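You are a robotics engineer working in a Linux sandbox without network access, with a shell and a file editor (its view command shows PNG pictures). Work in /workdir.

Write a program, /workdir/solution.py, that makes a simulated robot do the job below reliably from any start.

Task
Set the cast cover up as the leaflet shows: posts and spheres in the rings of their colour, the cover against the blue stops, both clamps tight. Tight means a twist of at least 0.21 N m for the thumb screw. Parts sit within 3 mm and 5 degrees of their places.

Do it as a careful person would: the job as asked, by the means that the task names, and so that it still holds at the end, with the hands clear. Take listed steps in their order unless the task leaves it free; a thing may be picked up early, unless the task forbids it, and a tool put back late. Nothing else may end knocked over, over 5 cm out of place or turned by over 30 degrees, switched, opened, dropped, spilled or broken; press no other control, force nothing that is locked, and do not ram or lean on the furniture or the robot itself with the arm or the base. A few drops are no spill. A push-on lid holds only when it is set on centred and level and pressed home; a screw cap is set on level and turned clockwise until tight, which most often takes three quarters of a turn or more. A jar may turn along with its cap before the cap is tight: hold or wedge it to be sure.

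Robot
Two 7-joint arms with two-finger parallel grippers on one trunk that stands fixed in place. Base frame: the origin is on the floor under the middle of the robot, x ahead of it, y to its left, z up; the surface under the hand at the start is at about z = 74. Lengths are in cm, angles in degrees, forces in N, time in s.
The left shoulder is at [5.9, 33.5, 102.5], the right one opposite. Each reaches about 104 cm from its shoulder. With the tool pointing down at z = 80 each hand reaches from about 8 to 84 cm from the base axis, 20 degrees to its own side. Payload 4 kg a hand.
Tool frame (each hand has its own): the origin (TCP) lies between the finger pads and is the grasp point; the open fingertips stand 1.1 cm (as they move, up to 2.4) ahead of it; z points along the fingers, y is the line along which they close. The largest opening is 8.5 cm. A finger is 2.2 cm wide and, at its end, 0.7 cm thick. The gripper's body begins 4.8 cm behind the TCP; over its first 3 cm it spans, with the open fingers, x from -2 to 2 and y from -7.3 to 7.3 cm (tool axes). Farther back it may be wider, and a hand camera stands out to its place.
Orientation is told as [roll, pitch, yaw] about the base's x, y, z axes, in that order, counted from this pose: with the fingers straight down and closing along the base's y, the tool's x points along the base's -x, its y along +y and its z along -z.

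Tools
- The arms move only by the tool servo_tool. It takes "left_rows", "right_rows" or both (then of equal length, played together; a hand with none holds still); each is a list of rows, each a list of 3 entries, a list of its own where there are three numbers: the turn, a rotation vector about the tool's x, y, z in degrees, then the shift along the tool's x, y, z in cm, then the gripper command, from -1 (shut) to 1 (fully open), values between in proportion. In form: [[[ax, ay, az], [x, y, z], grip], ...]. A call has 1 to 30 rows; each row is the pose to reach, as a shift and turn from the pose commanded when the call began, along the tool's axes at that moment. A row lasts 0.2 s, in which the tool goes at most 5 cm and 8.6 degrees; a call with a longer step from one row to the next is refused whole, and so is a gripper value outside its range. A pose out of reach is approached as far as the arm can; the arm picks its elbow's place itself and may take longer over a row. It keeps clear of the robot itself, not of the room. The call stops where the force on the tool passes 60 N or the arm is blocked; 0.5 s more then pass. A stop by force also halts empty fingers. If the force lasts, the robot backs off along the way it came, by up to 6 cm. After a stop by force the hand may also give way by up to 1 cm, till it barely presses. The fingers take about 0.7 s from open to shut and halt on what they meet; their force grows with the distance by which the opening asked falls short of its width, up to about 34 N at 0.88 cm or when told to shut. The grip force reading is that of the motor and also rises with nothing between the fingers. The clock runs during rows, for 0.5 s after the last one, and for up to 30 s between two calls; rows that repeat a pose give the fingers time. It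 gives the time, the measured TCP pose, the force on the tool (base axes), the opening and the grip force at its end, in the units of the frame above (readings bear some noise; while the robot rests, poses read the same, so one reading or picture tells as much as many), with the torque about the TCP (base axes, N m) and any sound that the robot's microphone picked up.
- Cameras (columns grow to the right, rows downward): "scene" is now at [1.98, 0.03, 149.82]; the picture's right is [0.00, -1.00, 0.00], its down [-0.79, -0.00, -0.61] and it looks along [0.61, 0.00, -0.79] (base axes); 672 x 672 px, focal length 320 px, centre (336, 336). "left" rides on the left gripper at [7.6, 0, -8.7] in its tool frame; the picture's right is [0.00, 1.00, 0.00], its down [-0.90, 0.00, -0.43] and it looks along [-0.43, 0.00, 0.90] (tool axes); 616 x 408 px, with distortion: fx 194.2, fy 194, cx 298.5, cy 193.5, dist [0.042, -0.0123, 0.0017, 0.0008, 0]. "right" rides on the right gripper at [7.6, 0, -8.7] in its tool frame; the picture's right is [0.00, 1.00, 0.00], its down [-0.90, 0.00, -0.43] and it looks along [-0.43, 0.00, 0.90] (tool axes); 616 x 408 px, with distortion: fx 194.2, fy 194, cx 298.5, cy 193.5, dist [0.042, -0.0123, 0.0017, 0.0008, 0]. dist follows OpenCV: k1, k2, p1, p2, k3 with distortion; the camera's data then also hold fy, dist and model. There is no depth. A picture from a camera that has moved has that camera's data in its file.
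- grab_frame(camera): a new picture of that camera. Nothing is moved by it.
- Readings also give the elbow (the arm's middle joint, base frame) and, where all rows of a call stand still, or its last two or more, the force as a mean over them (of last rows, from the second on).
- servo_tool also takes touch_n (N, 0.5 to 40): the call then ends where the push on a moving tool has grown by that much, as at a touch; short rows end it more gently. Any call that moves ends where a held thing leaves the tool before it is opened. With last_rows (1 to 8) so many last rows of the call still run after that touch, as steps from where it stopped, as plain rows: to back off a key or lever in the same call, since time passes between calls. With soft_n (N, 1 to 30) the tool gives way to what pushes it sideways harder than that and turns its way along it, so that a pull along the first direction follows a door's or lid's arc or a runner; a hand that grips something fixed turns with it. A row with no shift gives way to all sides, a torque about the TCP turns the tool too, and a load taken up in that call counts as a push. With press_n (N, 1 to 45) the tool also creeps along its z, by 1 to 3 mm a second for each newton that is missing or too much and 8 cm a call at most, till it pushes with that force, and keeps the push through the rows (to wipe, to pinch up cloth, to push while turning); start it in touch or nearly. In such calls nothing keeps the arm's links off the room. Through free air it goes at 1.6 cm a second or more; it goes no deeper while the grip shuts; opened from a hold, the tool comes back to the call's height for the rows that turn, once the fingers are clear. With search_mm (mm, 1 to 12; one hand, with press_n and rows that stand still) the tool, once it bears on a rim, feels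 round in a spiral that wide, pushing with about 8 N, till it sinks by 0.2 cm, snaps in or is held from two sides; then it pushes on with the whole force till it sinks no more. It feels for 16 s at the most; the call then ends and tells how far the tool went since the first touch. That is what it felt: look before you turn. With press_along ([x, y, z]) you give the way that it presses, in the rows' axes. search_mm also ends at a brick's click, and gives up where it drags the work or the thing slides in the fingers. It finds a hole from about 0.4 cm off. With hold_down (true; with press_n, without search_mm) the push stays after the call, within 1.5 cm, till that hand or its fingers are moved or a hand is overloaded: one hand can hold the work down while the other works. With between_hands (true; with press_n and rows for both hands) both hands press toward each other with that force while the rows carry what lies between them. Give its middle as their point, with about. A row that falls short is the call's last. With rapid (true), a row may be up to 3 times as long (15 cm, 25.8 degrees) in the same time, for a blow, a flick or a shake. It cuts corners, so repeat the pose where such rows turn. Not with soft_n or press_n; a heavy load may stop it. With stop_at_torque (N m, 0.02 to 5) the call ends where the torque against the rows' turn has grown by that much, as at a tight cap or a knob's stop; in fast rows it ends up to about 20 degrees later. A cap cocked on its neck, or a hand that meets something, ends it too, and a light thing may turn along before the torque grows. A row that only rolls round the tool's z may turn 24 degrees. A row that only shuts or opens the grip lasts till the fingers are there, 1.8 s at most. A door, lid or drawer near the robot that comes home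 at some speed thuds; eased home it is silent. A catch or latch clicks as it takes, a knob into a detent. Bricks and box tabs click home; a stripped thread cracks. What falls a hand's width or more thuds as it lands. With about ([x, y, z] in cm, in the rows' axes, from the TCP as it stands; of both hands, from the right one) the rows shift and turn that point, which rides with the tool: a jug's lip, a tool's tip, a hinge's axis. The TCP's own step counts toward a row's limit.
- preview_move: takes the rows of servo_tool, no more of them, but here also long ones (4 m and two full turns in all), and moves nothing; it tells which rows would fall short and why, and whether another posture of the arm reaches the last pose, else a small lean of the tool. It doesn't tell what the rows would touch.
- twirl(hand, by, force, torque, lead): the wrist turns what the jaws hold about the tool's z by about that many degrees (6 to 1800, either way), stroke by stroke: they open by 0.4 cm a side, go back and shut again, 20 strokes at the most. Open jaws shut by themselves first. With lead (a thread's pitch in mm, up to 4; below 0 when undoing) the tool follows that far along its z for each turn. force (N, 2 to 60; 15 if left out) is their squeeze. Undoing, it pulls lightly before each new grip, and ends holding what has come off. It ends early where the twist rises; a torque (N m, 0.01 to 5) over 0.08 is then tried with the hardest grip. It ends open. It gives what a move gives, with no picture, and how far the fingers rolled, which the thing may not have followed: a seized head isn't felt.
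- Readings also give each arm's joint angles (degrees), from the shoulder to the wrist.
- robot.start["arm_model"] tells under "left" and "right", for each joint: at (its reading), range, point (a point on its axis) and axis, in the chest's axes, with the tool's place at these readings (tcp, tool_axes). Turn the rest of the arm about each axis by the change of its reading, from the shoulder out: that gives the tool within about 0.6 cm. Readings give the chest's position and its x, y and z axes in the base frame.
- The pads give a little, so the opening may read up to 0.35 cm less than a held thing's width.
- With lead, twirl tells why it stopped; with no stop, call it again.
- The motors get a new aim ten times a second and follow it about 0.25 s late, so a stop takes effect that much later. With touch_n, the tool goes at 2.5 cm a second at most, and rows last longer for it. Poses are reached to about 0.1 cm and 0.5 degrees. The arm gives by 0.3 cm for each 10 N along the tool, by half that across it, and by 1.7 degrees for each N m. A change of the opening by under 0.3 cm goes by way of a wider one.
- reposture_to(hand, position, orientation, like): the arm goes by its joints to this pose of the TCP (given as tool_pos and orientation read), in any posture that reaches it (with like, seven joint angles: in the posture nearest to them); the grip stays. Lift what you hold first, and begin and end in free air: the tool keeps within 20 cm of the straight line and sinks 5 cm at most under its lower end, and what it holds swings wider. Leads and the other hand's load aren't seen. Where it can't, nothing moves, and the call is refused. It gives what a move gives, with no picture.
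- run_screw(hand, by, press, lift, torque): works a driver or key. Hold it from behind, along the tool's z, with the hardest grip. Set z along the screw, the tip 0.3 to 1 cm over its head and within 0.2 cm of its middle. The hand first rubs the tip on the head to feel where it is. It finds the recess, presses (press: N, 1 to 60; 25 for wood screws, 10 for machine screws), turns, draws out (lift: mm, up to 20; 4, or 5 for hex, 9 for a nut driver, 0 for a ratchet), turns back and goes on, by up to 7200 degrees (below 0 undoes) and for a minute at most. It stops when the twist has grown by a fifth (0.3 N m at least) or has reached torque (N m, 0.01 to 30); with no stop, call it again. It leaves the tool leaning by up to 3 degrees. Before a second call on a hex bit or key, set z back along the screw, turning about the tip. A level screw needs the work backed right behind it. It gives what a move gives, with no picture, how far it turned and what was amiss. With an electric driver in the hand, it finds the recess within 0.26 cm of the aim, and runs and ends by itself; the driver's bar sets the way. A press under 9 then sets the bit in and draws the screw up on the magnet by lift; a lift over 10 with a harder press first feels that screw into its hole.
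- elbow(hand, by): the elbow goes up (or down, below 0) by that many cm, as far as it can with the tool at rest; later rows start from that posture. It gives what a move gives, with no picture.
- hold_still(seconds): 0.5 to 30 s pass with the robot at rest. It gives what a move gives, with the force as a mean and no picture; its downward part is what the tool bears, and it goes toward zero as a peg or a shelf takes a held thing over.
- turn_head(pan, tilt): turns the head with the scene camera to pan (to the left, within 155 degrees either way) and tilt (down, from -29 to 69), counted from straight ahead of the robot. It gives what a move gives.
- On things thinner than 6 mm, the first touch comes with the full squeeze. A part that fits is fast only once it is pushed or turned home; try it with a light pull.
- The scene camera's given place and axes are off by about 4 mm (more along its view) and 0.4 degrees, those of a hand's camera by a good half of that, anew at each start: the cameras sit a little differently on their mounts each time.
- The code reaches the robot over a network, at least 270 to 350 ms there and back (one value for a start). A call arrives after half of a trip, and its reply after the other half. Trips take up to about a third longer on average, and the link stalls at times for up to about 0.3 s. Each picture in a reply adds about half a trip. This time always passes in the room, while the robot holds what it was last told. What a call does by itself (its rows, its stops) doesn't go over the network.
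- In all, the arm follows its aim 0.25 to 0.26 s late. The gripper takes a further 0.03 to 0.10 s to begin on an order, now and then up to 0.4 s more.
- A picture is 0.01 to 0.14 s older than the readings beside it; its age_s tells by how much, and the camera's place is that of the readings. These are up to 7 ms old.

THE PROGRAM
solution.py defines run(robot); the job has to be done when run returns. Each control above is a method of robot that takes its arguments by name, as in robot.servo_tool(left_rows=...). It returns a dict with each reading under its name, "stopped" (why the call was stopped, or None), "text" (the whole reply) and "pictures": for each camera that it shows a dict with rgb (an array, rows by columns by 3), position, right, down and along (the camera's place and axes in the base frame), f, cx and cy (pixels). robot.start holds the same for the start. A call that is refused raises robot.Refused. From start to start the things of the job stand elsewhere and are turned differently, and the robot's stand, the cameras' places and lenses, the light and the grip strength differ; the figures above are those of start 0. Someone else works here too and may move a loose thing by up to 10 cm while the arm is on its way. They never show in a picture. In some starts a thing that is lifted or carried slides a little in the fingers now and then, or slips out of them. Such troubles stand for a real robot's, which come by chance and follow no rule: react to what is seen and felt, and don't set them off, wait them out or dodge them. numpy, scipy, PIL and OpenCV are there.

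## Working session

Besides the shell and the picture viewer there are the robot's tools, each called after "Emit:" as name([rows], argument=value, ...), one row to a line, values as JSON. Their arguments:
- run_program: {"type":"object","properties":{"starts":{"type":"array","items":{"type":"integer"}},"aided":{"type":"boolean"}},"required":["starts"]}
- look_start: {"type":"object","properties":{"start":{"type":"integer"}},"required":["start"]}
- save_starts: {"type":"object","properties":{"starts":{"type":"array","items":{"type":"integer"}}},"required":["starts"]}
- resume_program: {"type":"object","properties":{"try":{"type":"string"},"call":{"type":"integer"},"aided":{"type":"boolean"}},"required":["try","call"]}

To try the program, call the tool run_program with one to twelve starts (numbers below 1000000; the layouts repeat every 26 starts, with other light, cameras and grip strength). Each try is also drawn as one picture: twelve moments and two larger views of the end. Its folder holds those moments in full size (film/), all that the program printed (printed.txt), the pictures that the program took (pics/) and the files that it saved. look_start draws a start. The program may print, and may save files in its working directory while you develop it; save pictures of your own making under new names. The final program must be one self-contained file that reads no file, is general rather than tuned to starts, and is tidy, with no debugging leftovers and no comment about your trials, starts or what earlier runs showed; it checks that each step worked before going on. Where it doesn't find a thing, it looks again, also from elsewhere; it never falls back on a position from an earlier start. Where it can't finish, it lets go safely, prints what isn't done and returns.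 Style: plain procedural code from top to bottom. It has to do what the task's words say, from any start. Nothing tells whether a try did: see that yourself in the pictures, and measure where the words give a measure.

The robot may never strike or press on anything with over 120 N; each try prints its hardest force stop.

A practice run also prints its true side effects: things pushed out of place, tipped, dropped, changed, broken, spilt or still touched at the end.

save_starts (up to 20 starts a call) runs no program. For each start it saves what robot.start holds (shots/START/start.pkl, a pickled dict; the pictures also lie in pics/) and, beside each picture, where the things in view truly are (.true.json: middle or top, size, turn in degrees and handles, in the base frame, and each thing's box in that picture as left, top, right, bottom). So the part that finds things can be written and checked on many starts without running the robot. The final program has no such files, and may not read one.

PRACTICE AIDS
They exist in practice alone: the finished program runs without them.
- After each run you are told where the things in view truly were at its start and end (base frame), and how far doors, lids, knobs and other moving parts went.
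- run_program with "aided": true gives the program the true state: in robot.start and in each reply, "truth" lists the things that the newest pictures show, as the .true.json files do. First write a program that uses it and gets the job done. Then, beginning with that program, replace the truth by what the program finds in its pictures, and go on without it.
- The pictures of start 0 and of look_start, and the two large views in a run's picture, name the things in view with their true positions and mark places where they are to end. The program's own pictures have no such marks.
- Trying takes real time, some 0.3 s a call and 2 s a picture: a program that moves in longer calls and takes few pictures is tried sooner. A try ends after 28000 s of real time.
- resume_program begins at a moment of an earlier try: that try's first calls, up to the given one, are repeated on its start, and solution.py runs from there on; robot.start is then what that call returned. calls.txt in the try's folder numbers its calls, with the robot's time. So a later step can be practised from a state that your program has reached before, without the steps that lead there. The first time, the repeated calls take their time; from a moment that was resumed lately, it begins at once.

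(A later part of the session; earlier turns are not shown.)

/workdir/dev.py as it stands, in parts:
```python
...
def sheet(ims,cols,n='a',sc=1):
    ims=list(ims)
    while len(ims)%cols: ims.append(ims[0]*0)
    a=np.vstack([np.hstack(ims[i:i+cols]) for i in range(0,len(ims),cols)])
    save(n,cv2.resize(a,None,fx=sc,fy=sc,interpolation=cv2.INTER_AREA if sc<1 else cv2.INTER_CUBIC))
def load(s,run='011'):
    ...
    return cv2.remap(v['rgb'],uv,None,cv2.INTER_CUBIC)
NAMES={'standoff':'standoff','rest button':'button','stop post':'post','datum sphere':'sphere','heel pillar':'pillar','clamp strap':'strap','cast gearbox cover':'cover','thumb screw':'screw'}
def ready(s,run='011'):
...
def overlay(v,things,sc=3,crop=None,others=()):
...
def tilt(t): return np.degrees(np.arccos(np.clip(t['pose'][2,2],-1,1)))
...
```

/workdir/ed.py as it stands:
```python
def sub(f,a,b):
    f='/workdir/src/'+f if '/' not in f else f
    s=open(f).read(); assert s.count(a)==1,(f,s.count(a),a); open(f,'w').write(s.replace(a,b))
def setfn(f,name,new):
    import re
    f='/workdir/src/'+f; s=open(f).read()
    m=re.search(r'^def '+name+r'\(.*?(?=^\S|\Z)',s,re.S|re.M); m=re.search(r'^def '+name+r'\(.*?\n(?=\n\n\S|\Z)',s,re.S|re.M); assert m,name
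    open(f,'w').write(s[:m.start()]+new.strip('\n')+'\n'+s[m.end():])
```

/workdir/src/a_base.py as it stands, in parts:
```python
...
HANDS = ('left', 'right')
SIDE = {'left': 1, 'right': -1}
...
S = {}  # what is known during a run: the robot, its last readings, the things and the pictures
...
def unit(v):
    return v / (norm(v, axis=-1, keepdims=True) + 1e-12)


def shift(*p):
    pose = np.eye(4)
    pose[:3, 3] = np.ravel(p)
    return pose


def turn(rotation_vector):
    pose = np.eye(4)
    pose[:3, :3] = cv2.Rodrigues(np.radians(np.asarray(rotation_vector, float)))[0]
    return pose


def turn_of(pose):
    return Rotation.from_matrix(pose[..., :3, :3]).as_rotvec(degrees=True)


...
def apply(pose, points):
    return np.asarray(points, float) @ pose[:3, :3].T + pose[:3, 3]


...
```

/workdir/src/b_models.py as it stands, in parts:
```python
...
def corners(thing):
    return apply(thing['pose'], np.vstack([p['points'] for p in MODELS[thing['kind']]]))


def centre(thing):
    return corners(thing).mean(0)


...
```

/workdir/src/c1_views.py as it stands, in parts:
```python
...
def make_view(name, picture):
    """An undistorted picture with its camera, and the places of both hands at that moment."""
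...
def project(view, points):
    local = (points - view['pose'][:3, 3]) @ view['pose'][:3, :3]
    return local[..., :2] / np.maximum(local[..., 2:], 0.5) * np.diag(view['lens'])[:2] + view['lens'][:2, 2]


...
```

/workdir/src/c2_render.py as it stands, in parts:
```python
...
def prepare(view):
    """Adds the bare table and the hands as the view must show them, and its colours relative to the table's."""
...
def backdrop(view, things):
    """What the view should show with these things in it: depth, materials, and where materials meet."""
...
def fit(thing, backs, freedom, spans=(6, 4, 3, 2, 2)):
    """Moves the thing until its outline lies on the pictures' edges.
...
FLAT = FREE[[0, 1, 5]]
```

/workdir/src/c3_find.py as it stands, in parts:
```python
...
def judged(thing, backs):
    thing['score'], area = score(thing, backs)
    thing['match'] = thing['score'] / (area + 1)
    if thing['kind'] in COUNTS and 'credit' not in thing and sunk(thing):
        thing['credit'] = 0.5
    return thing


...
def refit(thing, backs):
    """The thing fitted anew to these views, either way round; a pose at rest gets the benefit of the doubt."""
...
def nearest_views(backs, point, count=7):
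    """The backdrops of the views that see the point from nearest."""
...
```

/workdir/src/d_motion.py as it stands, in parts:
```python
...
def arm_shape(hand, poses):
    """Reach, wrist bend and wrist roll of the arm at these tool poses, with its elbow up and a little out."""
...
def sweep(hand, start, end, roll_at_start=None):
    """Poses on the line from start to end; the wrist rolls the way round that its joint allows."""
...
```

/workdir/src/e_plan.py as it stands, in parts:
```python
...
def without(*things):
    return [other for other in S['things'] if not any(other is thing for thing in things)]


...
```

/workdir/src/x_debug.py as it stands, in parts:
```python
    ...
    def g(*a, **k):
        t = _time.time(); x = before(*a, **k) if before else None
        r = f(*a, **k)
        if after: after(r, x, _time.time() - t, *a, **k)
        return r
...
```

```bash
cd /workdir; L=runs/012_start3/log.txt; p(){ awk -v a=$1 -v b=$2 '$1>=a && $1<=b' $L | cut -c1-260; echo; }; p 357 378; sed -n 1,12p runs/012_start3/calls.txt; ls runs/012_start3/pics | sed -n 1,12p; python - <<'E'
import pickle
st=pickle.load(open('/workdir/shots/0/start.pkl','rb'))
import pprint; pprint.pprint(st['arm_model']); print(st['text'][-600:])
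E
```

```text
357  684.5   revise post [-1.17 23.98  0.4 ] t0 moved [-0.    0.03  0.  ]  ERR [ 0.05 -0.01  0.01] true tilt 0 0.1s
357  684.5   revise strap [ 3.54 34.74 -0.87] t57 GONE  ERR [-1.7   0.42  1.  ] true tilt 0 0.1s
357  684.5   found strap [ 5.42 34.31 -1.59] t0 m0.69 s0.52
357  684.5 FIND 4s missing {}
358  690.8     . servo l 1  [-0.19 27.24 13.14] w3.85 F [ 0 -1  0] Tz0.00 J [ -5  36 -16  93 -13  55 104]  
359  692.2     . servo l 3  [-0.74 25.54  8.57] w3.85 F [0 0 0] Tz-0.02 J [ -4  40 -17  96 -13  48 104]  
360  693.5     . servo l 2  [-0.71 25.65  8.59] w3.85 F [0 0 0] Tz0.02 J [ -4  40 -17  96 -13  48 104]  
361  694.8     . servo l 2  [-0.73 25.62  8.45] w3.85 F [1 0 0] Tz-0.01 J [ -3  40 -16  96 -12  48 104]  
362  697.2     . servo l 8 {'touch_n': 6} [-1.05 24.28  4.77] w3.85 F [-1 -1  1] Tz0.00 J [ -2  44 -17  98 -12  42 104]  
363  698.7     . servo l 1  [-1.06 24.27  4.78] w1.95 F [0 0 0] Tz-0.03 J [ -2  44 -17  98 -12  42 104]  
364  700.7     . servo l 6 {'touch_n': 22} [-1.14 24.3   7.25] w1.95 F [ 0  0 -1] Tz0.02 J [ -2  41 -17  97 -12  45 103]  
364  700.7   pick ok lean 20 gap 0.90
365  704.3     . servo l 12  [ 7.6  -4.04 14.15] w1.95 F [-1  1  0] Tz0.01 J [ 58  51  30  63 -18  53 -18]  
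366  707.6     . servo l 11  [-8.04 42.02 23.44] w1.95 F [ 0  1 -1] Tz0.01 J [ 20  13  26 103  -7  65  53]  
367  709.1     . servo r 3  [  7.98 -22.06   9.25] w8.48 F [0 0 0] Tz-0.02 J [-49  75 -59  73   3  66 103]  
369  709.1   grip 2 tip moved [-0.18  0.18 -0.48] turned [-0.3 -0.5 -0.1] prior ERR [-0.04  0.08 -0.03] true tilt 20 fit ERR [-0.25  0.28 -0.5 ] true tilt 20
370  713.9     . servo l 11  [ 7.89 -3.84 14.61] w1.95 F [1 0 0] Tz0.00 J [ 57  51  30  61 -18  55 -18]  
371  715.3     . servo l 3  [ 7.76 -3.94  7.58] w1.95 F [ 0  0 -1] Tz0.02 J [ 57  56  27  65 -19  46 -18]  
372  716.6     . servo l 2  [ 7.75 -3.94  7.58] w1.95 F [0 0 0] Tz-0.01 J [ 57  56  27  65 -19  46 -18]  
373  717.8     . servo l 2  [ 7.91 -3.95  7.55] w1.95 F [ 0  0 -1] Tz0.04 J [ 57  56  28  65 -19  46 -18]  
374  720.4     . servo l 9 {'touch_n': 8, 'soft_n': 2} [ 7.73 -3.9   5.48] w1.95 F [-1  0  0] Tz0.03 J [ 57  57  27  66 -19  43 -18] stopped in row 9 (left hand): the force on the tool changed by as much as was asked; the commanded pose now lies on the row's l
374  720.4   push_in ok off [-0.11  0.04  0.56]
375  721.7     . servo l 1  [ 7.76 -3.9   5.51] w3.83 F [0 0 0] Tz0.02 J [ 57  57  27  66 -19  43 -18]  
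376  722.9     . servo l 2  [ 4.91 -3.2  14.  ] w3.83 F [-1  0 -1] Tz-0.03 J [ 60  48  29  69 -16  50 -19]  
378  722.9   revise post [ 8. -4.  0.] t0 kept placed ERR [0.02 0.01 0.01] true tilt 0 0.2s
378  722.9 PLAN cover [14.1  27.72 -1.6 ] t0 left to [0.8  0.2  3.75] cost 0.2 lean 10 10 gap 0.90 0.2s

1 1.6 s servo_tool
2 5.8 s reposture_to
3 6.9 s servo_tool
4 19.4 s reposture_to
5 21.6 s servo_tool
6 22.0 s grab_frame
7 22.5 s grab_frame
8 26.4 s servo_tool
9 26.7 s grab_frame
10 27.2 s grab_frame
11 29.6 s servo_tool
12 30.0 s grab_frame
000_left.json
000_left.png
000_right.json
000_right.png
000_scene.json
000_scene.png
008_left.json
008_left.png
009_right.json
009_right.png
012_left.json
012_left.png
{'left': {'at': [-12.98, 31.68, -48.59, 84.16, 24.07, 74.99, 142.39],
          'axis': [[0.0, 0.0, -1.0],
                   [-0.2246, 0.9745, 0.0],
                   [0.5118, 0.1179, 0.851],
                   [0.4734, 0.7878, -0.3939],
                   [0.7652, -0.5893, -0.259],
                   [0.6102, 0.7923, 0.0001],
                   [0.0, 0.0001, -1.0]],
          'point': [[6.0, 33.0, -12.84],
                    [5.88, 33.52, 0.0],
                    [16.5, 36.63, 17.9],
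                    [26.97, 38.6, 36.06],
                    [42.62, 25.82, 30.91],
                    [50.71, 19.56, 28.17],
                    [50.7, 19.55, 11.42]],
          'range': [[-175.0, 175.0],
                    [-126.0, 126.0],
                    [-175.0, 175.0],
                    [2.0, 145.0],
                    [-175.0, 175.0],
                    [-117.0, 117.0],
                    [-175.0, 175.0]],
          'slides': [False, False, False, False, False, False, False],
          'tcp': [50.7, 19.55, -2.78],
          'tool_axes': [[-1.0, -0.0001, 0.0],
                        [-0.0001, 1.0, 0.0001],
                        [0.0, 0.0001, -1.0]]},
 'right': {'at': [-26.26, 26.93, -54.19, 90.69, 22.46, 73.99, 148.73],
           'axis': [[0.0, 0.0, 1.0],
                    [0.4424, 0.8968, 0.0],
                    [-0.4061, 0.2003, -0.8916],
                    [-0.3896, 0.8446, 0.3672],
                    [-0.8217, -0.4988, 0.2757],
                    [-0.519, 0.8548, 0.0],
                    [-0.0001, 0.0, 1.0]],
           'point': [[6.0, -33.0, -12.84],
                     [5.76, -33.48, 0.0],
                     [14.02, -38.27, 18.76],
                     [22.32, -41.94, 37.75],
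                     [39.2, -31.01, 32.24],
                     [47.89, -25.71, 29.31],
                     [47.89, -25.69, 12.57]],
           'range': [[-175.0, 175.0],
                     [-126.0, 126.0],
                     [-175.0, 175.0],
                     [2.0, 145.0],
                     [-175.0, 175.0],
                     [-117.0, 117.0],
                     [-175.0, 175.0]],
           'slides': [False, False, False, False, False, False, False],
           'tcp': [47.89, -25.69, -1.64],
           'tool_axes': [[-1.0, 0.0001, -0.0001],
                         [0.0001, 1.0, 0.0],
                         [0.0001, 0.0, -1.0]]}}
0.2, 0.1]
left_torque: [-0.02, -0.06, -0.01]
left_width: 8.51
left_gripper_force: 0.1
left_joint angles: [-13.0, 31.7, -48.6, 84.2, 24.1, 75.0, 142.4]
left_elbow: [26.85, 38.55, 138.3]
right_tool_pos: [47.89, -25.7, 100.87]
right_orientation: [0.0, 0.0, 0.0]
right_wrist_force: [0.7, 0.6, 0.3]
right_torque: [0.0, 0.0, 0.02]
right_width: 8.52
right_gripper_force: 0.1
right_joint angles: [-26.3, 26.9, -54.2, 90.7, 22.5, 74.0, 148.7]
right_elbow: [22.62, -42.08, 140.24]
chest position: [-0.0, -0.01, 102.47]
chest axes: [[1.0, 0.0, 0.0], [0.0, 1.0, 0.0], [0.0, 0.0, 1.0]]
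head pan, tilt: [0.2, 52.1]
```

```bash
cd /workdir; cat > k1.py <<'E'
from dev import *
import re
st=pickle.load(open('/workdir/shots/0/start.pkl','rb'))
AM=st['arm_model']; CH=np.array(st['chest position'])
S['shoulder']={h:CH+AM[h]['point'][1] for h in HANDS}
def fk(h,q):
    m=AM[h]; T=np.eye(4); pts=[];axs=[]
    for a,p,ax,qq in zip(m['at'],m['point'],m['axis'],q):
        p=np.array(p)+CH; ax=unit(np.array(ax))
        pts.append(apply(T,p)); axs.append(T[:3,:3]@ax)
        T=T@shift(p)@turn(ax*(qq-a))@shift(-p)
    P=shift(np.array(m['tcp'])+CH); P[:3,:3]=Rotation.from_matrix(np.array(m['tool_axes']).T).as_matrix()
    return T@P,np.array(pts),np.array(axs)
def swivel(h,q):
    P,pts,_=fk(h,q); s,e,w=pts[1],pts[3],pts[5]; line=unit(w-s); up=unit(Z-line*line[2]); o=SIDE[h]*np.cross(up,line)
    return np.degrees(np.arctan2((e-s)@o,(e-s)@up))
def rows(path):
    for l in open(path):
        m=re.match(r'\s*(\d+)\s+(\S+)\s+\. (\w+) (\w) (\d+).* J \[(.*?)\](.*)',l)
        if m: yield int(m[1]),m[3],{'l':'left','r':'right'}[m[4]],int(m[5]),np.array(m[6].split(),float),m[7]
def simulate(h,q,path,W=np.ones(7)):
    q=q.copy()
    for T in path:
        for _ in range(2):
            P,pts,axs=fk(h,q); J=np.c_[np.cross(axs,P[:3,3]-pts)/100,axs].T
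            e=np.r_[(T-P)[:3,3]/100,np.radians(turn_of(T@inv(P)))]
            q=q+np.degrees(W*(J.T@np.linalg.solve(J*W@J.T+1e-6*np.eye(6),e)))
    return q
if __name__=='__main__':
  for run in ('012_start3',):
    last={}
    for n,k,h,c,q,txt in rows(f'runs/{run}/log.txt'):
        P=fk(h,q)[0]; r=arm_shape(h,P)
        if h in last and c>=8 and c<21 and 'reach' not in txt and k=='servo' and norm(q-last[h])>25:
            P0=fk(h,last[h])[0]; qs=simulate(h,last[h],sweep(h,P0,P))
            print(n,h[0],'sw %4.0f -> %4.0f (sim %4.0f)'%(swivel(h,last[h]),swivel(h,q),swivel(h,qs)),'roll %4.0f J7 %4.0f -> %4.0f bend %3.0f'%(r[2],SIDE[h]*last[h][6],SIDE[h]*q[6],r[1]),q,qs.round())
        last[h]=q
E
python k1.py | head -90
```

```text
8 l sw   35 ->    4 (sim    4) roll  -59 J7   88 ->  -37 bend  61 [ 39.  26.  -7.  99.   4.  55. -37.] [ 39.  26.  -8.  99.   4.  55. -37.]
8 r sw   34 ->    4 (sim    4) roll   22 J7 -106 ->   -6 bend  54 [-21.  13. -13. 120.   4.  48.   6.] [-21.  13. -13. 120.   4.  48.   6.]
32 l sw    1 ->   20 (sim   20) roll   80 J7  -24 ->   82 bend  71 [ 44.  53. -24.  64.  42.  68.  82.] [ 44.  53. -24.  64.  42.  68.  82.]
86 l sw   37 ->    5 (sim    5) roll  -53 J7   89 ->  -32 bend  61 [ 30.  27.  -9.  98.   5.  56. -32.] [ 30.  27.  -9.  98.   5.  56. -32.]
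86 r sw   35 ->    4 (sim    4) roll   14 J7 -106 ->  -12 bend  55 [-24.  18. -10. 113.   4.  49.  12.] [-24.  18. -10. 113.   4.  49.  12.]
110 l sw    2 ->   27 (sim   27) roll   92 J7  -19 ->   91 bend  59 [ 20.  42. -40.  91.  30.  59.  91.] [ 20.  42. -40.  91.  30.  59.  91.]
122 r sw    9 ->   55 (sim   56) roll -127 J7  -26 -> -112 bend  90 [-28.  78. -56.  56.   5.  88. 112.] [-28.  78. -56.  56.   5.  88. 112.]
131 l sw   26 ->    4 (sim    4) roll   20 J7   77 ->   41 bend  69 [-11.  14. -14. 102.   4.  65.  41.] [-11.  14. -14. 102.   4.  65.  41.]
132 r sw   55 ->    3 (sim    5) roll   47 J7 -112 ->   16 bend  47 [ 15.  20.  -8. 120.   4.  40. -16.] [ 12.  20. -12. 120.   6.  40. -18.]
142 l sw    4 ->   42 (sim   42) roll  121 J7   41 ->  110 bend  60 [-18.  68. -45.  77. -18.  55. 110.] [-18.  68. -46.  77. -17.  55. 110.]
152 l sw   42 ->  -11 (sim  -12) roll  -43 J7  110 ->  -14 bend  59 [ 30.  48.  16.  71. -10.  53. -14.] [ 30.  48.  17.  71. -11.  53. -13.]
161 l sw  -13 ->   21 (sim   20) roll  124 J7  -18 ->  128 bend  75 [-16.  51. -25.  66.  12.  74. 128.] [-16.  51. -24.  66.  11.  74. 129.]
178 r sw    4 ->    4 (sim    5) roll  -48 J7   27 ->  -68 bend  71 [-33.  19. -10.  95.   3.  67.  68.] [-34.  19. -11.  95.   3.  67.  68.]
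179 l sw   -8 ->   50 (sim   50) roll  118 J7   78 ->  102 bend  60 [-14.  71. -53.  74. -14.  52. 102.] [-14.  71. -53.  74. -14.  52. 102.]
180 r sw    4 ->   36 (sim   36) roll -123 J7  -68 -> -118 bend  80 [-29.  70. -38.  62. -16.  78. 118.] [-29.  70. -38.  62. -16.  78. 118.]
190 l sw   51 ->    0 (sim   -0) roll  -52 J7  109 ->  -24 bend  59 [ 37.  31.   1. 103.  -6.  55. -24.] [ 38.  31.   2. 103.  -7.  55. -23.]
210 l sw   -0 ->   14 (sim   14) roll   51 J7  -43 ->   62 bend  60 [ 17.  40. -20.  86.  15.  56.  62.] [ 17.  40. -19.  86.  14.  56.  62.]
235 l sw   23 ->   -7 (sim   -8) roll  -85 J7   78 ->  -54 bend  59 [ 56.  39.  12.  88. -10.  54. -54.] [ 57.  39.  13.  88. -11.  54. -53.]
244 l sw   -6 ->   -5 (sim   -5) roll  -19 J7  -45 ->    8 bend  69 [ 3. 37.  9. 90. -5. 64.  8.] [ 3. 37. 10. 90. -5. 64.  8.]
251 r sw   36 ->   -2 (sim   -3) roll   53 J7 -117 ->   24 bend  59 [ 17.  37.   5. 105. -24.  64. -24.] [ 18.  37.   6. 105. -25.  64. -23.]
262 l sw   34 ->   -1 (sim    4) roll  -63 J7   92 ->  -34 bend  58 [ 47.  22.   3. 106.  -2.  52. -34.] [ 38.  23.  -9. 106.   4.  52. -40.]
262 r sw   33 ->    4 (sim    4) roll   17 J7 -108 ->  -12 bend  53 [-30.  10. -16. 124.   4.  47.  12.] [-31.  10. -17. 124.   4.  47.  12.]
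286 l sw   -7 ->   14 (sim   14) roll   75 J7  -15 ->   90 bend  47 [ 27.  31. -26. 108.   5.  44.  90.] [ 27.  31. -26. 108.   5.  44.  90.]
297 l sw   16 ->   -2 (sim   -3) roll   -0 J7   87 ->   21 bend  59 [45. 47.  4. 68. -7. 55. 21.] [45. 47.  5. 68. -8. 55. 21.]
298 r sw   10 ->   55 (sim   55) roll -140 J7  -27 -> -101 bend  45 [-70.  68. -61. 112.   0.  35. 101.] [-70.  68. -61. 112.  -1.  35. 102.]
308 l sw   -1 ->   -2 (sim   -2) roll   15 J7   21 ->   54 bend  48 [ 10.  14.   8. 125.  -3.  41.  54.] [ 10.  14.   8. 125.  -3.  41.  54.]
319 l sw   -4 ->   10 (sim   10) roll   77 J7   59 ->   89 bend  68 [ 31.  40. -14.  78.  10.  64.  89.] [ 31.  40. -13.  78.  10.  64.  89.]
331 l sw   11 ->  -14 (sim  -15) roll  -18 J7   88 ->    1 bend  96 [  9.  60.  18.  47. -16.  95.   1.] [  9.  60.  18.  47. -16.  95.   1.]
342 l sw  -14 ->   31 (sim   30) roll  114 J7   -5 ->  112 bend  65 [ -4.  66. -33.  64. -34.  63. 112.] [ -4.  66. -32.  64. -35.  63. 112.]
365 l sw   12 ->  -23 (sim  -22) roll  -52 J7  103 ->  -18 bend  60 [ 58.  51.  30.  63. -18.  53. -18.] [ 58.  51.  29.  63. -17.  53. -18.]
366 l sw  -23 ->   -7 (sim   -8) roll   21 J7  -18 ->   53 bend  69 [ 20.  13.  26. 103.  -7.  65.  53.] [ 22.  13.  28. 103.  -8.  65.  54.]
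370 l sw   -7 ->  -23 (sim  -21) roll  -50 J7   53 ->  -18 bend  61 [ 57.  51.  30.  61. -18.  55. -18.] [ 56.  51.  28.  61. -16.  55. -19.]
391 l sw  -21 ->  -28 (sim  -27) roll  -82 J7  -10 ->  -46 bend  69 [ 64.  50.  37.  68. -21.  64. -46.] [ 64.  50.  36.  68. -20.  64. -46.]
403 r sw   58 ->    9 (sim   10) roll   15 J7 -106 ->    3 bend  62 [ -4.  48. -11.  65.   9.  58.  -3.] [ -5.  48. -12.  65.  10.  58.  -4.]
413 l sw  -27 ->   -4 (sim   -9) roll   21 J7  -48 ->   50 bend  69 [ 12.  13.  15. 103.  -4.  65.  50.] [ 25.  14.  31. 103.  -8.  65.  55.]
414 r sw    6 ->   30 (sim   29) roll  -78 J7   17 ->  -75 bend  57 [-20.  40. -46.  92.  21.  58.  75.] [-20.  40. -45.  92.  20.  58.  76.]
415 l sw   -4 ->   20 (sim   20) roll  116 J7   50 ->  121 bend  55 [  0.  62. -22.  75. -44.  58. 121.] [  0.  62. -22.  75. -44.  58. 121.]
426 l sw   20 ->  -18 (sim  -18) roll  -34 J7  121 ->   17 bend  52 [ 26.  34.  32. 103. -23.  49.  17.] [ 26.  34.  33. 103. -24.  49.  17.]
475 l sw   36 ->    4 (sim    4) roll  -58 J7   84 ->  -37 bend  62 [ 40.  29.  -6.  94.   3.  57. -37.] [ 40.  29.  -6.  94.   3.  57. -37.]
475 r sw   35 ->    4 (sim    4) roll   24 J7 -102 ->   -3 bend  54 [-18.  14. -13. 118.   4.  48.   3.] [-18.  14. -14. 118.   4.  48.   3.]
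499 l sw    1 ->    2 (sim    2) roll   31 J7  -24 ->   42 bend  73 [ 33.  42.  -2. 106.  55.  53.  42.] [ 33.  42.  -2. 106.  55.  53.  42.]
509 l sw   -2 ->   51 (sim   52) roll  113 J7   30 ->   78 bend  38 [-30.  59. -63. 100.   2.  31.  78.] [-30.  59. -64. 100.   3.  31.  77.]
510 r sw    9 ->   58 (sim   58) roll -124 J7  -21 -> -101 bend  67 [-33.  75. -60.  76.   4.  62. 101.] [-33.  75. -60.  76.   5.  62. 101.]
541 r sw   58 ->   38 (sim   39) roll -135 J7 -101 -> -130 bend  62 [-14.  60. -43.  57.  46.  65. 130.] [-14.  60. -44.  57.  47.  65. 130.]
551 l sw   23 ->    7 (sim    8) roll   21 J7   40 ->   39 bend  69 [-18.  15. -22. 101.   6.  65.  39.] [-19.  15. -23. 101.   6.  65.  39.]
552 r sw   36 ->   14 (sim   18) roll  -33 J7 -132 ->  -41 bend  75 [ 16.  42. -20.  87.  33.  69.  41.] [ 13.  43. -25.  87.  36.  70.  39.]
553 l sw    7 ->   -7 (sim    6) roll -139 J7   39 -> -132 bend  82 [  93.   55.   10.   86.   62.   57. -132.] [  84.   55.   -6.   86.   72.   66. -136.]
593 l sw   36 ->    4 (sim    4) roll  -60 J7   87 ->  -38 bend  60 [ 39.  26.  -8.  99.   4.  55. -38.] [ 39.  26.  -8.  99.   4.  55. -38.]
593 r sw   34 ->    4 (sim    4) roll   21 J7 -105 ->   -6 bend  54 [-22.  13. -14. 120.   4.  48.   6.] [-22.  13. -15. 120.   4.  48.   6.]
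617 l sw    1 ->    8 (sim    8) roll   37 J7  -24 ->   47 bend  80 [ 35.  47. -10.  84.  39.  69.  47.] [ 35.  47. -10.  84.  39.  69.  47.]
626 l sw    8 ->   46 (sim   46) roll  108 J7   53 ->   91 bend  56 [-18.  57. -56.  84.  -7.  51.  91.] [-18.  57. -56.  84.  -7.  51.  91.]
627 r sw    9 ->   58 (sim   58) roll -125 J7  -24 -> -103 bend  71 [-36.  75. -60.  74.   4.  67. 103.] [-36.  75. -60.  74.   4.  67. 103.]
639 l sw   47 ->   13 (sim   13) roll    7 J7   96 ->   16 bend  76 [ 28.  42. -17.  67.  12.  73.  16.] [ 28.  42. -17.  67.  12.  73.  16.]
649 l sw    3 ->   12 (sim   11) roll   29 J7   -7 ->   35 bend  77 [ 71.  54. -13.  64.  39.  70.  35.] [ 71.  54. -13.  64.  39.  70.  35.]
663 r sw   58 ->   15 (sim   16) roll  -48 J7 -103 ->  -58 bend  71 [-51.  22. -35.  95.  13.  68.  58.] [-52.  22. -36.  95.  14.  68.  57.]
664 l sw   -5 ->    3 (sim    4) roll  -35 J7  -91 ->  -20 bend  77 [ 19.  48.  -2.  66.  -2.  74. -20.] [ 18.  48.  -4.  66.  -1.  74. -21.]
700 l sw   36 ->    5 (sim    5) roll  -52 J7   89 ->  -31 bend  61 [ 30.  26.  -9.  99.   5.  55. -31.] [ 30.  26.  -9.  99.   5.  55. -31.]
700 r sw   36 ->    4 (sim    4) roll   15 J7 -105 ->  -11 bend  56 [-25.  18. -11. 113.   4.  50.  11.] [-25.  18. -11. 113.   4.  50.  11.]
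755 l sw  -50 ->  -74 (sim  -71) roll   44 J7 -175 ->  -94 bend  40 [  96.   72.   87.  117. -136.   62.  -94.] [  96.   70.   85.  117. -136.   60.  -91.]
756 r sw    9 ->   52 (sim   51) roll -138 J7  -26 -> -108 bend  50 [-72.  66. -58. 108.  -4.  42. 108.] [-72.  66. -58. 108.  -4.  42. 108.]
770 r sw   52 ->    4 (sim   12) roll   -5 J7 -108 ->  -23 bend  69 [15. 30. -7. 87.  4. 64. 23.] [  7.  31. -20.  87.  12.  65.  17.]
779 r sw  -20 ->   -6 (sim   -6) roll   43 J7  113 ->   11 bend  60 [ 11.  30.  12.  96.  -7.  55. -11.] [ 11.  30.  12.  96.  -7.  55. -11.]
790 l sw   19 ->   74 (sim   67) roll  122 J7 -152 -> -114 bend  47 [ -22.   79.  -78.   92. -151.  -41. -114.] [ -21.   75.  -72.   92. -161.  -39. -106.]
801 r sw   -2 ->   16 (sim    1) roll  -79 J7   14 ->  -91 bend  53 [-63.  24. -38. 114.  20.  49.  91.] [-36.  19.  -2. 115.   1.  46. 110.]
810 r sw   20 ->    9 (sim    9) roll   32 J7  -85 ->   19 bend  69 [  6.  40. -12.  76.   9.  65. -19.] [  6.  40. -12.  76.   9.  65. -19.]
812 l sw   60 ->   86 (sim   83) roll  108 J7 -176 -> -102 bend  69 [ -10.   90.  -85.   50. -148.  -68. -102.] [ -10.   89.  -82.   50. -151.  -67. -101.]
832 l sw   50 ->   24 (sim   24) roll   20 J7 -175 -> -157 bend  69 [ -43.   23.  -59.  101. -159.  -68. -157.] [ -43.   23.  -59.  101. -159.  -68. -157.]
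833 r sw   -4 ->   19 (sim   20) roll    4 J7   46 ->   -1 bend  64 [ 22.  48. -23.  65.  18.  61.   1.] [ 21.  48. -24.  65.  19.  61.   0.]
834 l sw   24 ->   77 (sim   75) roll  123 J7 -157 -> -100 bend  60 [ -46.   84.  -78.   80. -154.  -57. -100.] [ -46.   83.  -76.   80. -157.  -56.  -98.]
844 r sw   17 ->    4 (sim    5) roll   33 J7   -0 ->    9 bend  62 [-14.  23.  -8. 110.   2.  57.  -9.] [-15.  23. -10. 110.   3.  57. -10.]
854 r sw    3 ->   12 (sim   12) roll   54 J7    5 ->   44 bend  77 [ 32.  43. -15.  72.   4.  74. -44.] [ 32.  43. -16.  72.   4.  74. -44.]
856 l sw   59 ->   89 (sim   86) roll  132 J7 -175 -> -104 bend  64 [ -50.   91.  -88.   92. -143.  -68. -104.] [ -50.   89.  -85.   92. -146.  -66. -101.]
868 r sw   11 ->    7 (sim    7) roll  -47 J7   44 ->  -64 bend  71 [-37.  20. -16.  94.   6.  67.  64.] [-38.  20. -17.  94.   6.  67.  64.]
```

```bash
cd /workdir; cat > rec.py <<'E'
from dev import *
import json
def records(run):
    out=[]
    with open(f'/workdir/runs/{run}/rec.pkl','rb') as f:
        while True:
            try: out.append(pickle.load(f))
            except Exception: return out
def restore(r):
    S.clear(); S.update(pickle.loads(pickle.dumps(r['S'])))
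def view_of(run,R,n):
    r=next(r for r in R if r['tag']=='pic' and r['n']==n); keep=S.get('now'); S['now']=r['now']
    f=[g for k in (2,1,3) for g in glob.glob(f'/workdir/runs/{run}/pics/{n+k:03d}_{r["hand"]}.png') if np.allclose(json.load(open(g[:-3]+'json'))['position'],r['pic']['position'],atol=0.02)][0]
    v=make_view(r['hand'],dict(r['pic'],rgb=np.array(Image.open(f).convert('RGB')))); v['n']=n; v['truth']=r['truth']; S['now']=keep
    return v
E
python - <<'E'
from rec import *
for run in '012_start3','012_start16':
    R=records(run); P=R[-1]['S']['plate'][:3,3]; print(run,P); last={}
    for r in R:
        if r['tag']=='pic':
            for t in r['truth'] or []:
                c=np.array(t['centre'])-P
                if t['name'] in('cast gearbox cover','clamp strap','stop post') and c[2]>1.5 and abs(c[0])<9 and abs(c[1])<10 and c[2]<6:
                    k=(t['name'],round(c[0]/4),round(c[1]/4)); val=(tuple(t['centre']),t.get('yaw',t.get('turn')),t['tilt'])
                    if k not in last or norm(np.subtract(last[k][0],val[0]))>0.035 or last[k][2]!=val[2]: print(r['n'],t['name'],c.round(2),val[1:]); last[k]=val
print(t)
E
grep -h -o 'short by\|row [0-9]*: [a-z ,0-9]*' runs/012*/log.txt | sed 's/row [0-9]*: //' | sort | uniq -c | sort -rn | head; grep twirl runs/012*/log.txt | cut -c1-260
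```

```text
012_start3 [52.02 -8.99 75.59]
329 stop post [-4.02  7.99  1.81] (36.0, 0)
352 stop post [7.98 3.99 1.81] (19.0, 0)
377 stop post [ 7.98 -4.01  1.81] (-4.0, 0)
401 stop post [ 7.98 -4.01  1.91] (-5.0, 0)
401 cast gearbox cover [0.78 0.09 5.41] (-90.0, 0)
539 stop post [ 7.98 -4.01  1.81] (-5.0, 0)
539 clamp strap [0.08 8.29 5.01] (90.0, 0)
591 stop post [-4.02  8.09  1.91] (36.0, 3)
591 stop post [8.18 3.99 1.91] (18.0, 4)
591 stop post [ 8.08 -4.01  1.91] (-5.0, 3)
591 cast gearbox cover [1.08 0.39 5.41] (-90.0, 0)
637 stop post [8.08 3.99 1.91] (14.0, 3)
650 cast gearbox cover [0.98 0.39 5.41] (-90.0, 0)
780 stop post [ 8.08 -4.01  1.91] (-7.0, 2)
012_start16 [47.04  5.96 75.61]
311 stop post [-4.04  8.04  1.79] (-134.0, 0)
335 stop post [7.96 4.04 1.79] (-121.0, 0)
408 stop post [ 7.96 -3.96  1.79] (102.0, 0)
433 stop post [7.96 4.04 1.89] (-121.0, 0)
433 cast gearbox cover [0.76 0.14 5.39] (-90.0, 0)
501 clamp strap [0.06 8.34 4.99] (91.0, 0)
544 clamp strap [-0.04 -8.26  4.99] (-90.0, 0)
584 clamp strap [-0.04 -8.26  4.99] (-90.0, 1)
719 stop post [7.96 4.04 1.79] (-121.0, 0)
719 clamp strap [-0.04 -8.26  4.99] (-90.0, 0)
768 cast gearbox cover [0.76 0.04 5.39] (-90.0, 0)
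768 clamp strap [-0.04  8.34  4.99] (90.0, 0)
768 clamp strap [-0.04 -8.26  4.99] (-90.0, 1)
780 stop post [7.96 4.04 1.89] (-121.0, 0)
{'name': 'thumb screw', 'centre': [47.0, 14.0, 79.0], 'size': [3.0, 3.0, 8.7], 'yaw': -171.0, 'tilt': 0, 'foot_top_z': [74.6, 83.4]}
    143 short by
     74 joint 7 at its end 
     55 joint 6, 7 at its end 
      9 the arm would meet the robot
      5 joint 5, 7 at its end 
runs/012_start16/log.txt:574 1035.9     . twirl r 0 {'by': 1800, 'lead': 1.25, 'torque': 0.3} [-0.05 -7.96  9.34] w4.48 F [0 0 0] Tz0.01 J [  60   44   40   89  -32   59 -171]  fingers rolled: 940.0 | strokes: 6
runs/012_start16/log.txt:575 1107.6     . twirl r 0 {'by': 1800, 'lead': 1.25, 'torque': 0.3} [-0.07 -7.96  9.03] w4.40 F [1 0 0] Tz-0.02 J [  62   44   42   90  -34   59 -171]  fingers rolled: 900.0 | strokes: 6
runs/012_start16/log.txt:576 1148.1     . twirl r 0 {'by': 1800, 'lead': 1.25, 'torque': 0.3} [-0.03 -7.93  8.94] w4.40 F [0 0 0] Tz0.04 J [  54   41   29   90  -23   54 -125] the twist at the wrist rose to the torque asked for fingers rolled: 328.0 | strokes:
runs/012_start16/log.txt:774 1563.0     . twirl l 0 {'by': 1800, 'lead': 1.25, 'torque': 0.3} [-0.07  8.07  9.18] w4.45 F [1 0 0] Tz0.04 J [-10  49 -60 100  48  61 174]  fingers rolled: 900.0 | strokes: 6
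runs/012_start16/log.txt:775 1634.8     . twirl l 0 {'by': 1800, 'lead': 1.25, 'torque': 0.3} [-0.03  8.01  8.9 ] w4.45 F [0 0 0] Tz0.00 J [-11  50 -61 101  50  61 173]  fingers rolled: 900.0 | strokes: 6
runs/012_start16/log.txt:776 1684.3     . twirl l 0 {'by': 1800, 'lead': 1.25, 'torque': 0.3} [-0.06  8.05  8.86] w4.45 F [ 0 -1 -1] Tz0.01 J [  8  36 -25 102  20  46  52] the twist at the wrist rose to the torque asked for fingers rolled: 372.0 | strokes: 5 |
runs/012_start3/log.txt:644 1258.9     . twirl l 0 {'by': 1800, 'lead': 1.25, 'torque': 0.3} [-0.04  7.97  9.19] w4.44 F [-1  0 -2] Tz0.00 J [ 13  56 -50  74  44  69 164]  fingers rolled: 890.0 | strokes: 6
runs/012_start3/log.txt:645 1318.6     . twirl l 0 {'by': 1800, 'lead': 1.25, 'torque': 0.3} [-0.03  7.97  9.06] w4.40 F [0 0 0] Tz0.04 J [ 13  56 -50  74  44  69 164]  fingers rolled: 720.0 | strokes: 5
runs/012_start3/log.txt:646 1382.6     . twirl l 0 {'by': 1800, 'lead': 1.25, 'torque': 0.3} [-0.08  7.96  8.91] w4.44 F [1 0 0] Tz0.02 J [35 46 -3 76  3 58 -7] the twist at the wrist rose to the torque asked for fingers rolled: 578.0 | strokes: 6 | stopped: t
runs/012_start3/log.txt:774 1689.2     . twirl r 0 {'by': 1800, 'lead': 1.25, 'torque': 0.3} [ 0.   -8.01  9.66] w4.43 F [0 0 0] Tz-0.01 J [  49   44   50   96  -39   59 -171]  fingers rolled: 950.0 | strokes: 6
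runs/012_start3/log.txt:775 1748.7     . twirl r 0 {'by': 1800, 'lead': 1.25, 'torque': 0.3} [ 0.06 -8.02  9.5 ] w4.38 F [0 0 0] Tz0.00 J [  49   44   50   96  -39   59 -170]  fingers rolled: 720.0 | strokes: 5
runs/012_start3/log.txt:776 1803.0     . twirl r 0 {'by': 1800, 'lead': 1.25, 'torque': 0.3} [-0.04 -7.99  9.4 ] w4.45 F [0 1 0] Tz0.03 J [  40   39   34   96  -26   52 -108] the twist at the wrist rose to the torque asked for fingers rolled: 502.0 | strokes: 
```

```bash
cd /workdir; export OMP_NUM_THREADS=1; cat > r1.py <<'E'
from rec import *
ims=[]
for run,n in eval(sys.argv[1]):
    R=records(run); r=next(r for r in R if r['tag']=='revise' and r['n']==n); restore(r)
    V=[prepare(view_of(run,R,k)) for k in r['views']]; t=S['things'][r['ids'][0]]
    backs=nearest_views([backdrop(v,without(t)) for v in V],centre(t))
    known=judged(fit({'kind':t['kind'],'pose':t['pose']},backs,0.01*FLAT,(2,)),backs); found=refit(t,backs)
    for x in known,found: print(run,n,x['kind'],(x['pose']-S['plate'])[:3,3].round(2),'t%.0f'%tilt(x),'score %.2f match %.2f support %.2f n %d'%(x['score'],x['match'],x['support'],x['outline']),x.get('credit'))
    for x in known,found:
      for v in (V+V)[:2]:
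        uv=project(v,corners(known)); m=(uv.min(0)+uv.max(0))/2; h=min(max((uv.max(0)-uv.min(0)).max()/2*1.5,12),300); size=260
        ims.append(cv2.resize(overlay(v,[x],size/2/h,(m[0]-h,m[1]-h,m[0]+h,m[1]+h),without(t)),(size,size)))
sheet(ims,4)
E
python r1.py "[('012_start16',93),('012_start16',312),('012_start3',234),('012_start3',238),('012_start3',652),('012_start3',450)]"
```

```text
Traceback (most recent call last):
  File "/workdir/r1.py", line 5, in <module>
    V=[prepare(view_of(run,R,k)) for k in r['views']]; t=S['things'][r['ids'][0]]
               ~~~~~~~^^^^^^^^^
  File "/workdir/rec.py", line 13, in view_of
    f=[g for k in (2,1,3) for g in glob.glob(f'/workdir/runs/{run}/pics/{n+k:03d}_{r["hand"]}.png') if np.allclose(json.load(open(g[:-3]+'json'))['position'],r['pic']['position'],atol=0.02)][0]
      ~~~~~~~~~~~~~~~~~~~~~~~~~~~~~~~~~~~~~~~~~~~~~~~~~~~~~~~~~~~~~~~~~~~~~~~~~~~~~~~~~~~~~~~~~~~~~~~~~~~~~~~~~~~~~~~~~~~~~~~~~~~~~~~~~~~~~~~~~~~~~~~~~~~~~~~~~~~~~~~~~~~~~~~~~~~~~~~~~~~~~~~~^^^
IndexError: list index out of range
```

View /workdir/v/a.png

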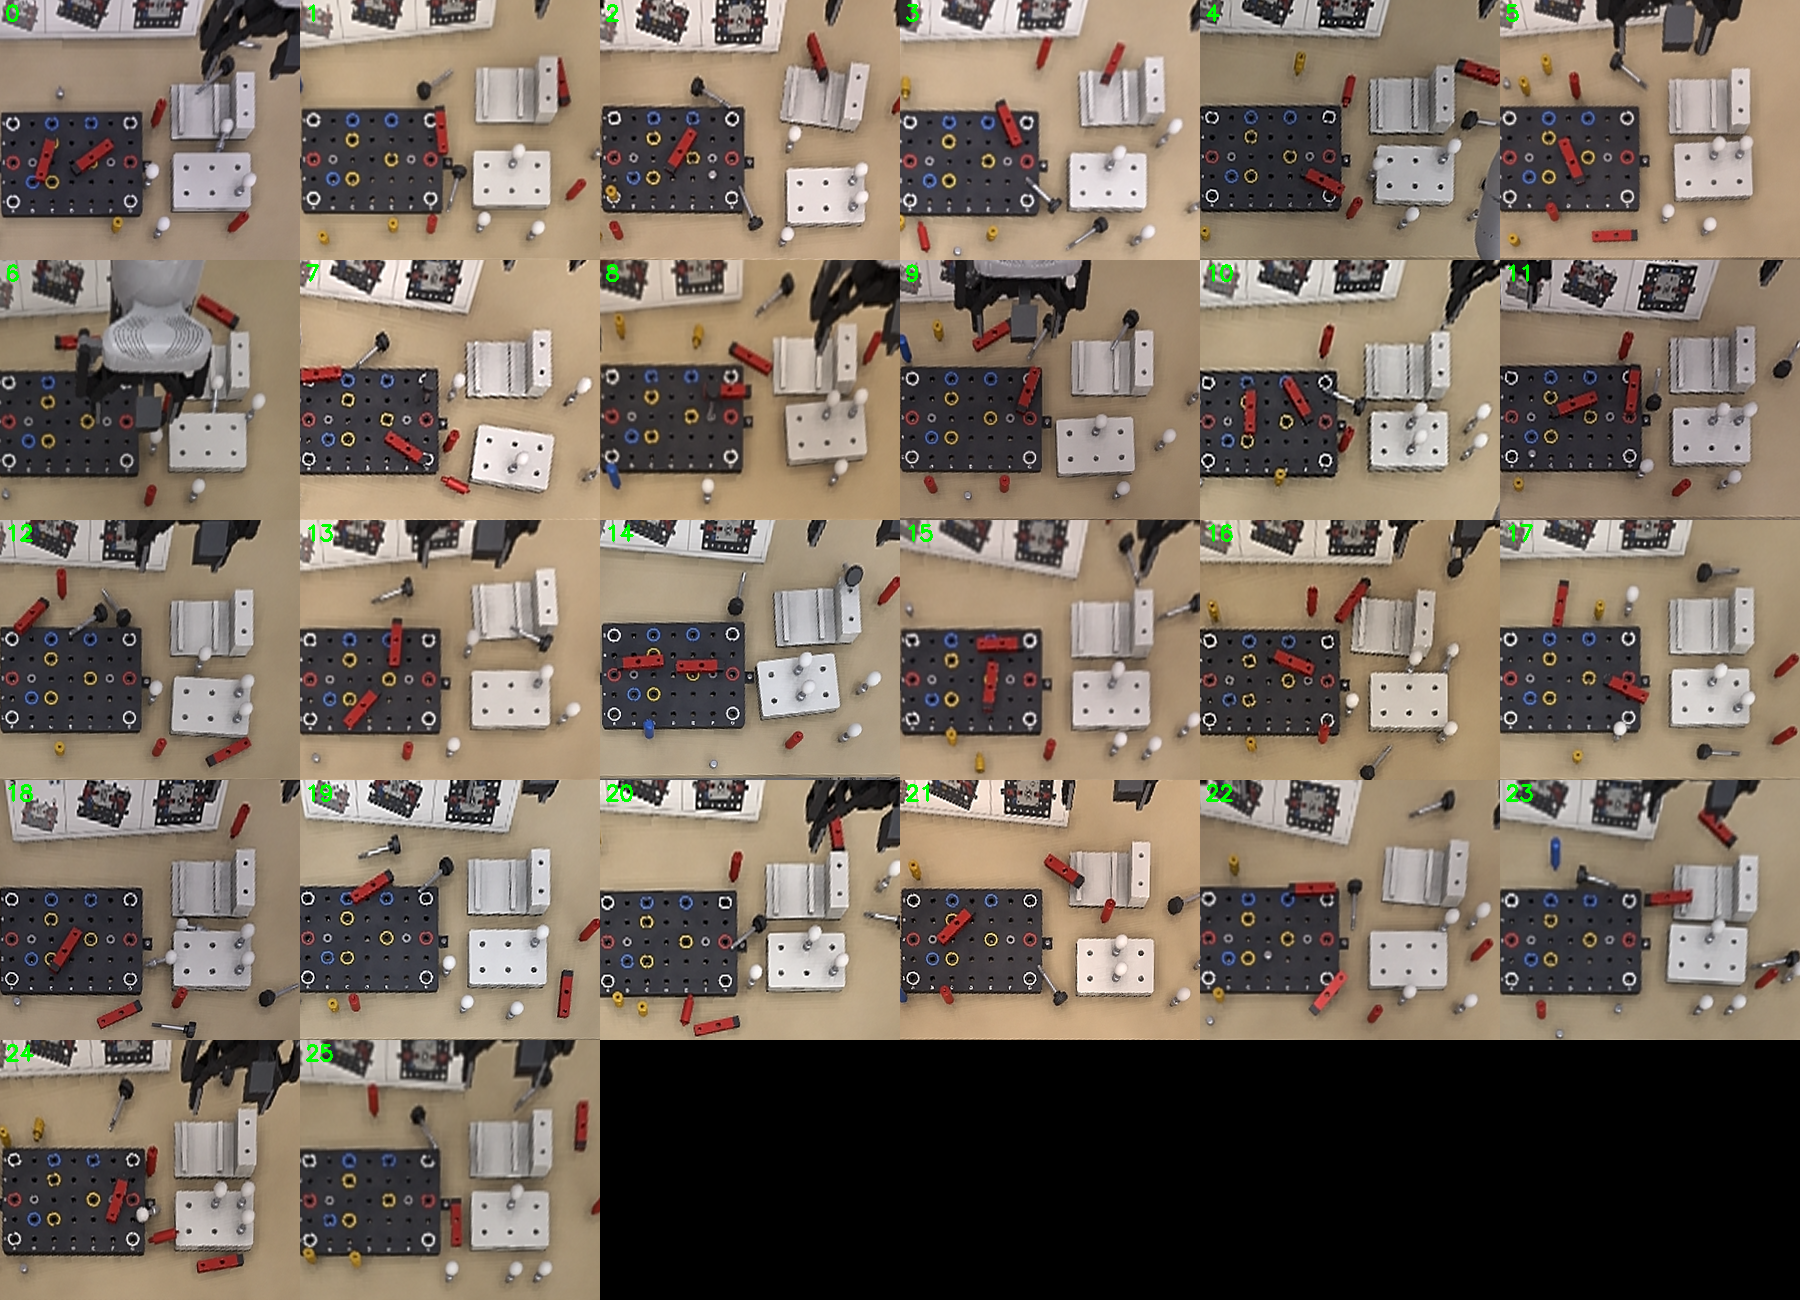

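```bash
cd /workdir; export OMP_NUM_THREADS=1; ls runs/012_start16/pics/*.png | sed -n 20,34p | xargs -n1 basename | tr '\n' ' '; ls runs/012_start16/pics/*.png | tail -3;  python - <<'E'
from rec import *
R=records('012_start16'); print([(r['n'],r['hand']) for r in R if r['tag']=='pic'][16:34]); print(len([r for r in R if r['tag']=='pic']),len(glob.glob('runs/012_start16/pics/*.png')))
E
python - <<'E'
from ed import *
s=open('/workdir/rec.py').read()
a=s.index("    f=[g for k"); b=s.index("    v=make_view")
s=s[:a]+"""    k=[x['n'] for x in R if x['tag']=='pic'].index(n)
    f=sorted(glob.glob(f'/workdir/runs/{run}/pics/*.png'),key=lambda g:int(os.path.basename(g).split('_')[0]))[3+k]
    assert np.allclose(json.load(open(f[:-3]+'json'))['position'],r['pic']['position'],atol=0.02),f
"""+s[b:]
open('/workdir/rec.py','w').write(s)
E
python r1.py "[('012_start16',93),('012_start16',312),('012_start3',234),('012_start3',238),('012_start3',652),('012_start3',450)]"
```

```text
036_left.png 037_right.png 040_left.png 042_left.png 053_left.png 059_left.png 062_left.png 064_left.png 076_left.png 077_right.png 084_left.png 085_right.png 088_left.png 090_left.png 103_left.png runs/012_start16/pics/921_right.png
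runs/012_start16/pics/927_left.png
runs/012_start16/pics/928_right.png
[(30, 'left'), (31, 'right'), (33, 'left'), (35, 'left'), (43, 'left'), (48, 'left'), (50, 'left'), (52, 'left'), (61, 'left'), (62, 'right'), (68, 'left'), (69, 'right'), (71, 'left'), (73, 'left'), (84, 'left'), (85, 'right'), (92, 'left'), (93, 'right')]
238 241
012_start16 93 standoff [4. 4. 0.] t0 score 8.02 match 0.74 support 0.40 n 83 None
012_start16 93 standoff [3.95 4.07 2.52] t180 score 7.66 match 0.68 support 0.48 n 80 1.2
012_start16 312 post [-4.01  8.    0.  ] t0 score 13.01 match 0.85 support 0.43 n 88 None
012_start16 312 post [-4.14  7.68 -0.04] t6 score 13.71 match 0.85 support 0.57 n 92 None
012_start3 234 button [-18.45   2.31  -0.75] t0 score 3.72 match 0.67 support 0.18 n 96 None
012_start3 234 button [-18.31   2.62  -0.35] t180 score 3.53 match 0.64 support 0.26 n 77 1.2
012_start3 238 pillar [-13.43   9.71  -0.6 ] t90 score 17.48 match 0.83 support 0.46 n 141 None
012_start3 238 pillar [-13.51   9.61  -0.51] t97 score 17.53 match 0.87 support 0.60 n 136 None
012_start3 652 screw [ -8.03 -16.68  -0.26] t82 score 4.10 match 0.22 support 0.20 n 125 None
012_start3 652 screw [ -8.11 -16.49   0.06] t97 score 8.04 match 0.37 support 0.47 n 167 None
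012_start3 450 pillar [ 0.29 46.3  -0.6 ] t90 score 11.20 match 0.65 support 0.35 n 119 None
012_start3 450 pillar [ 0.66 46.92 -0.87] t87 score 13.81 match 0.85 support 0.62 n 113 None
```

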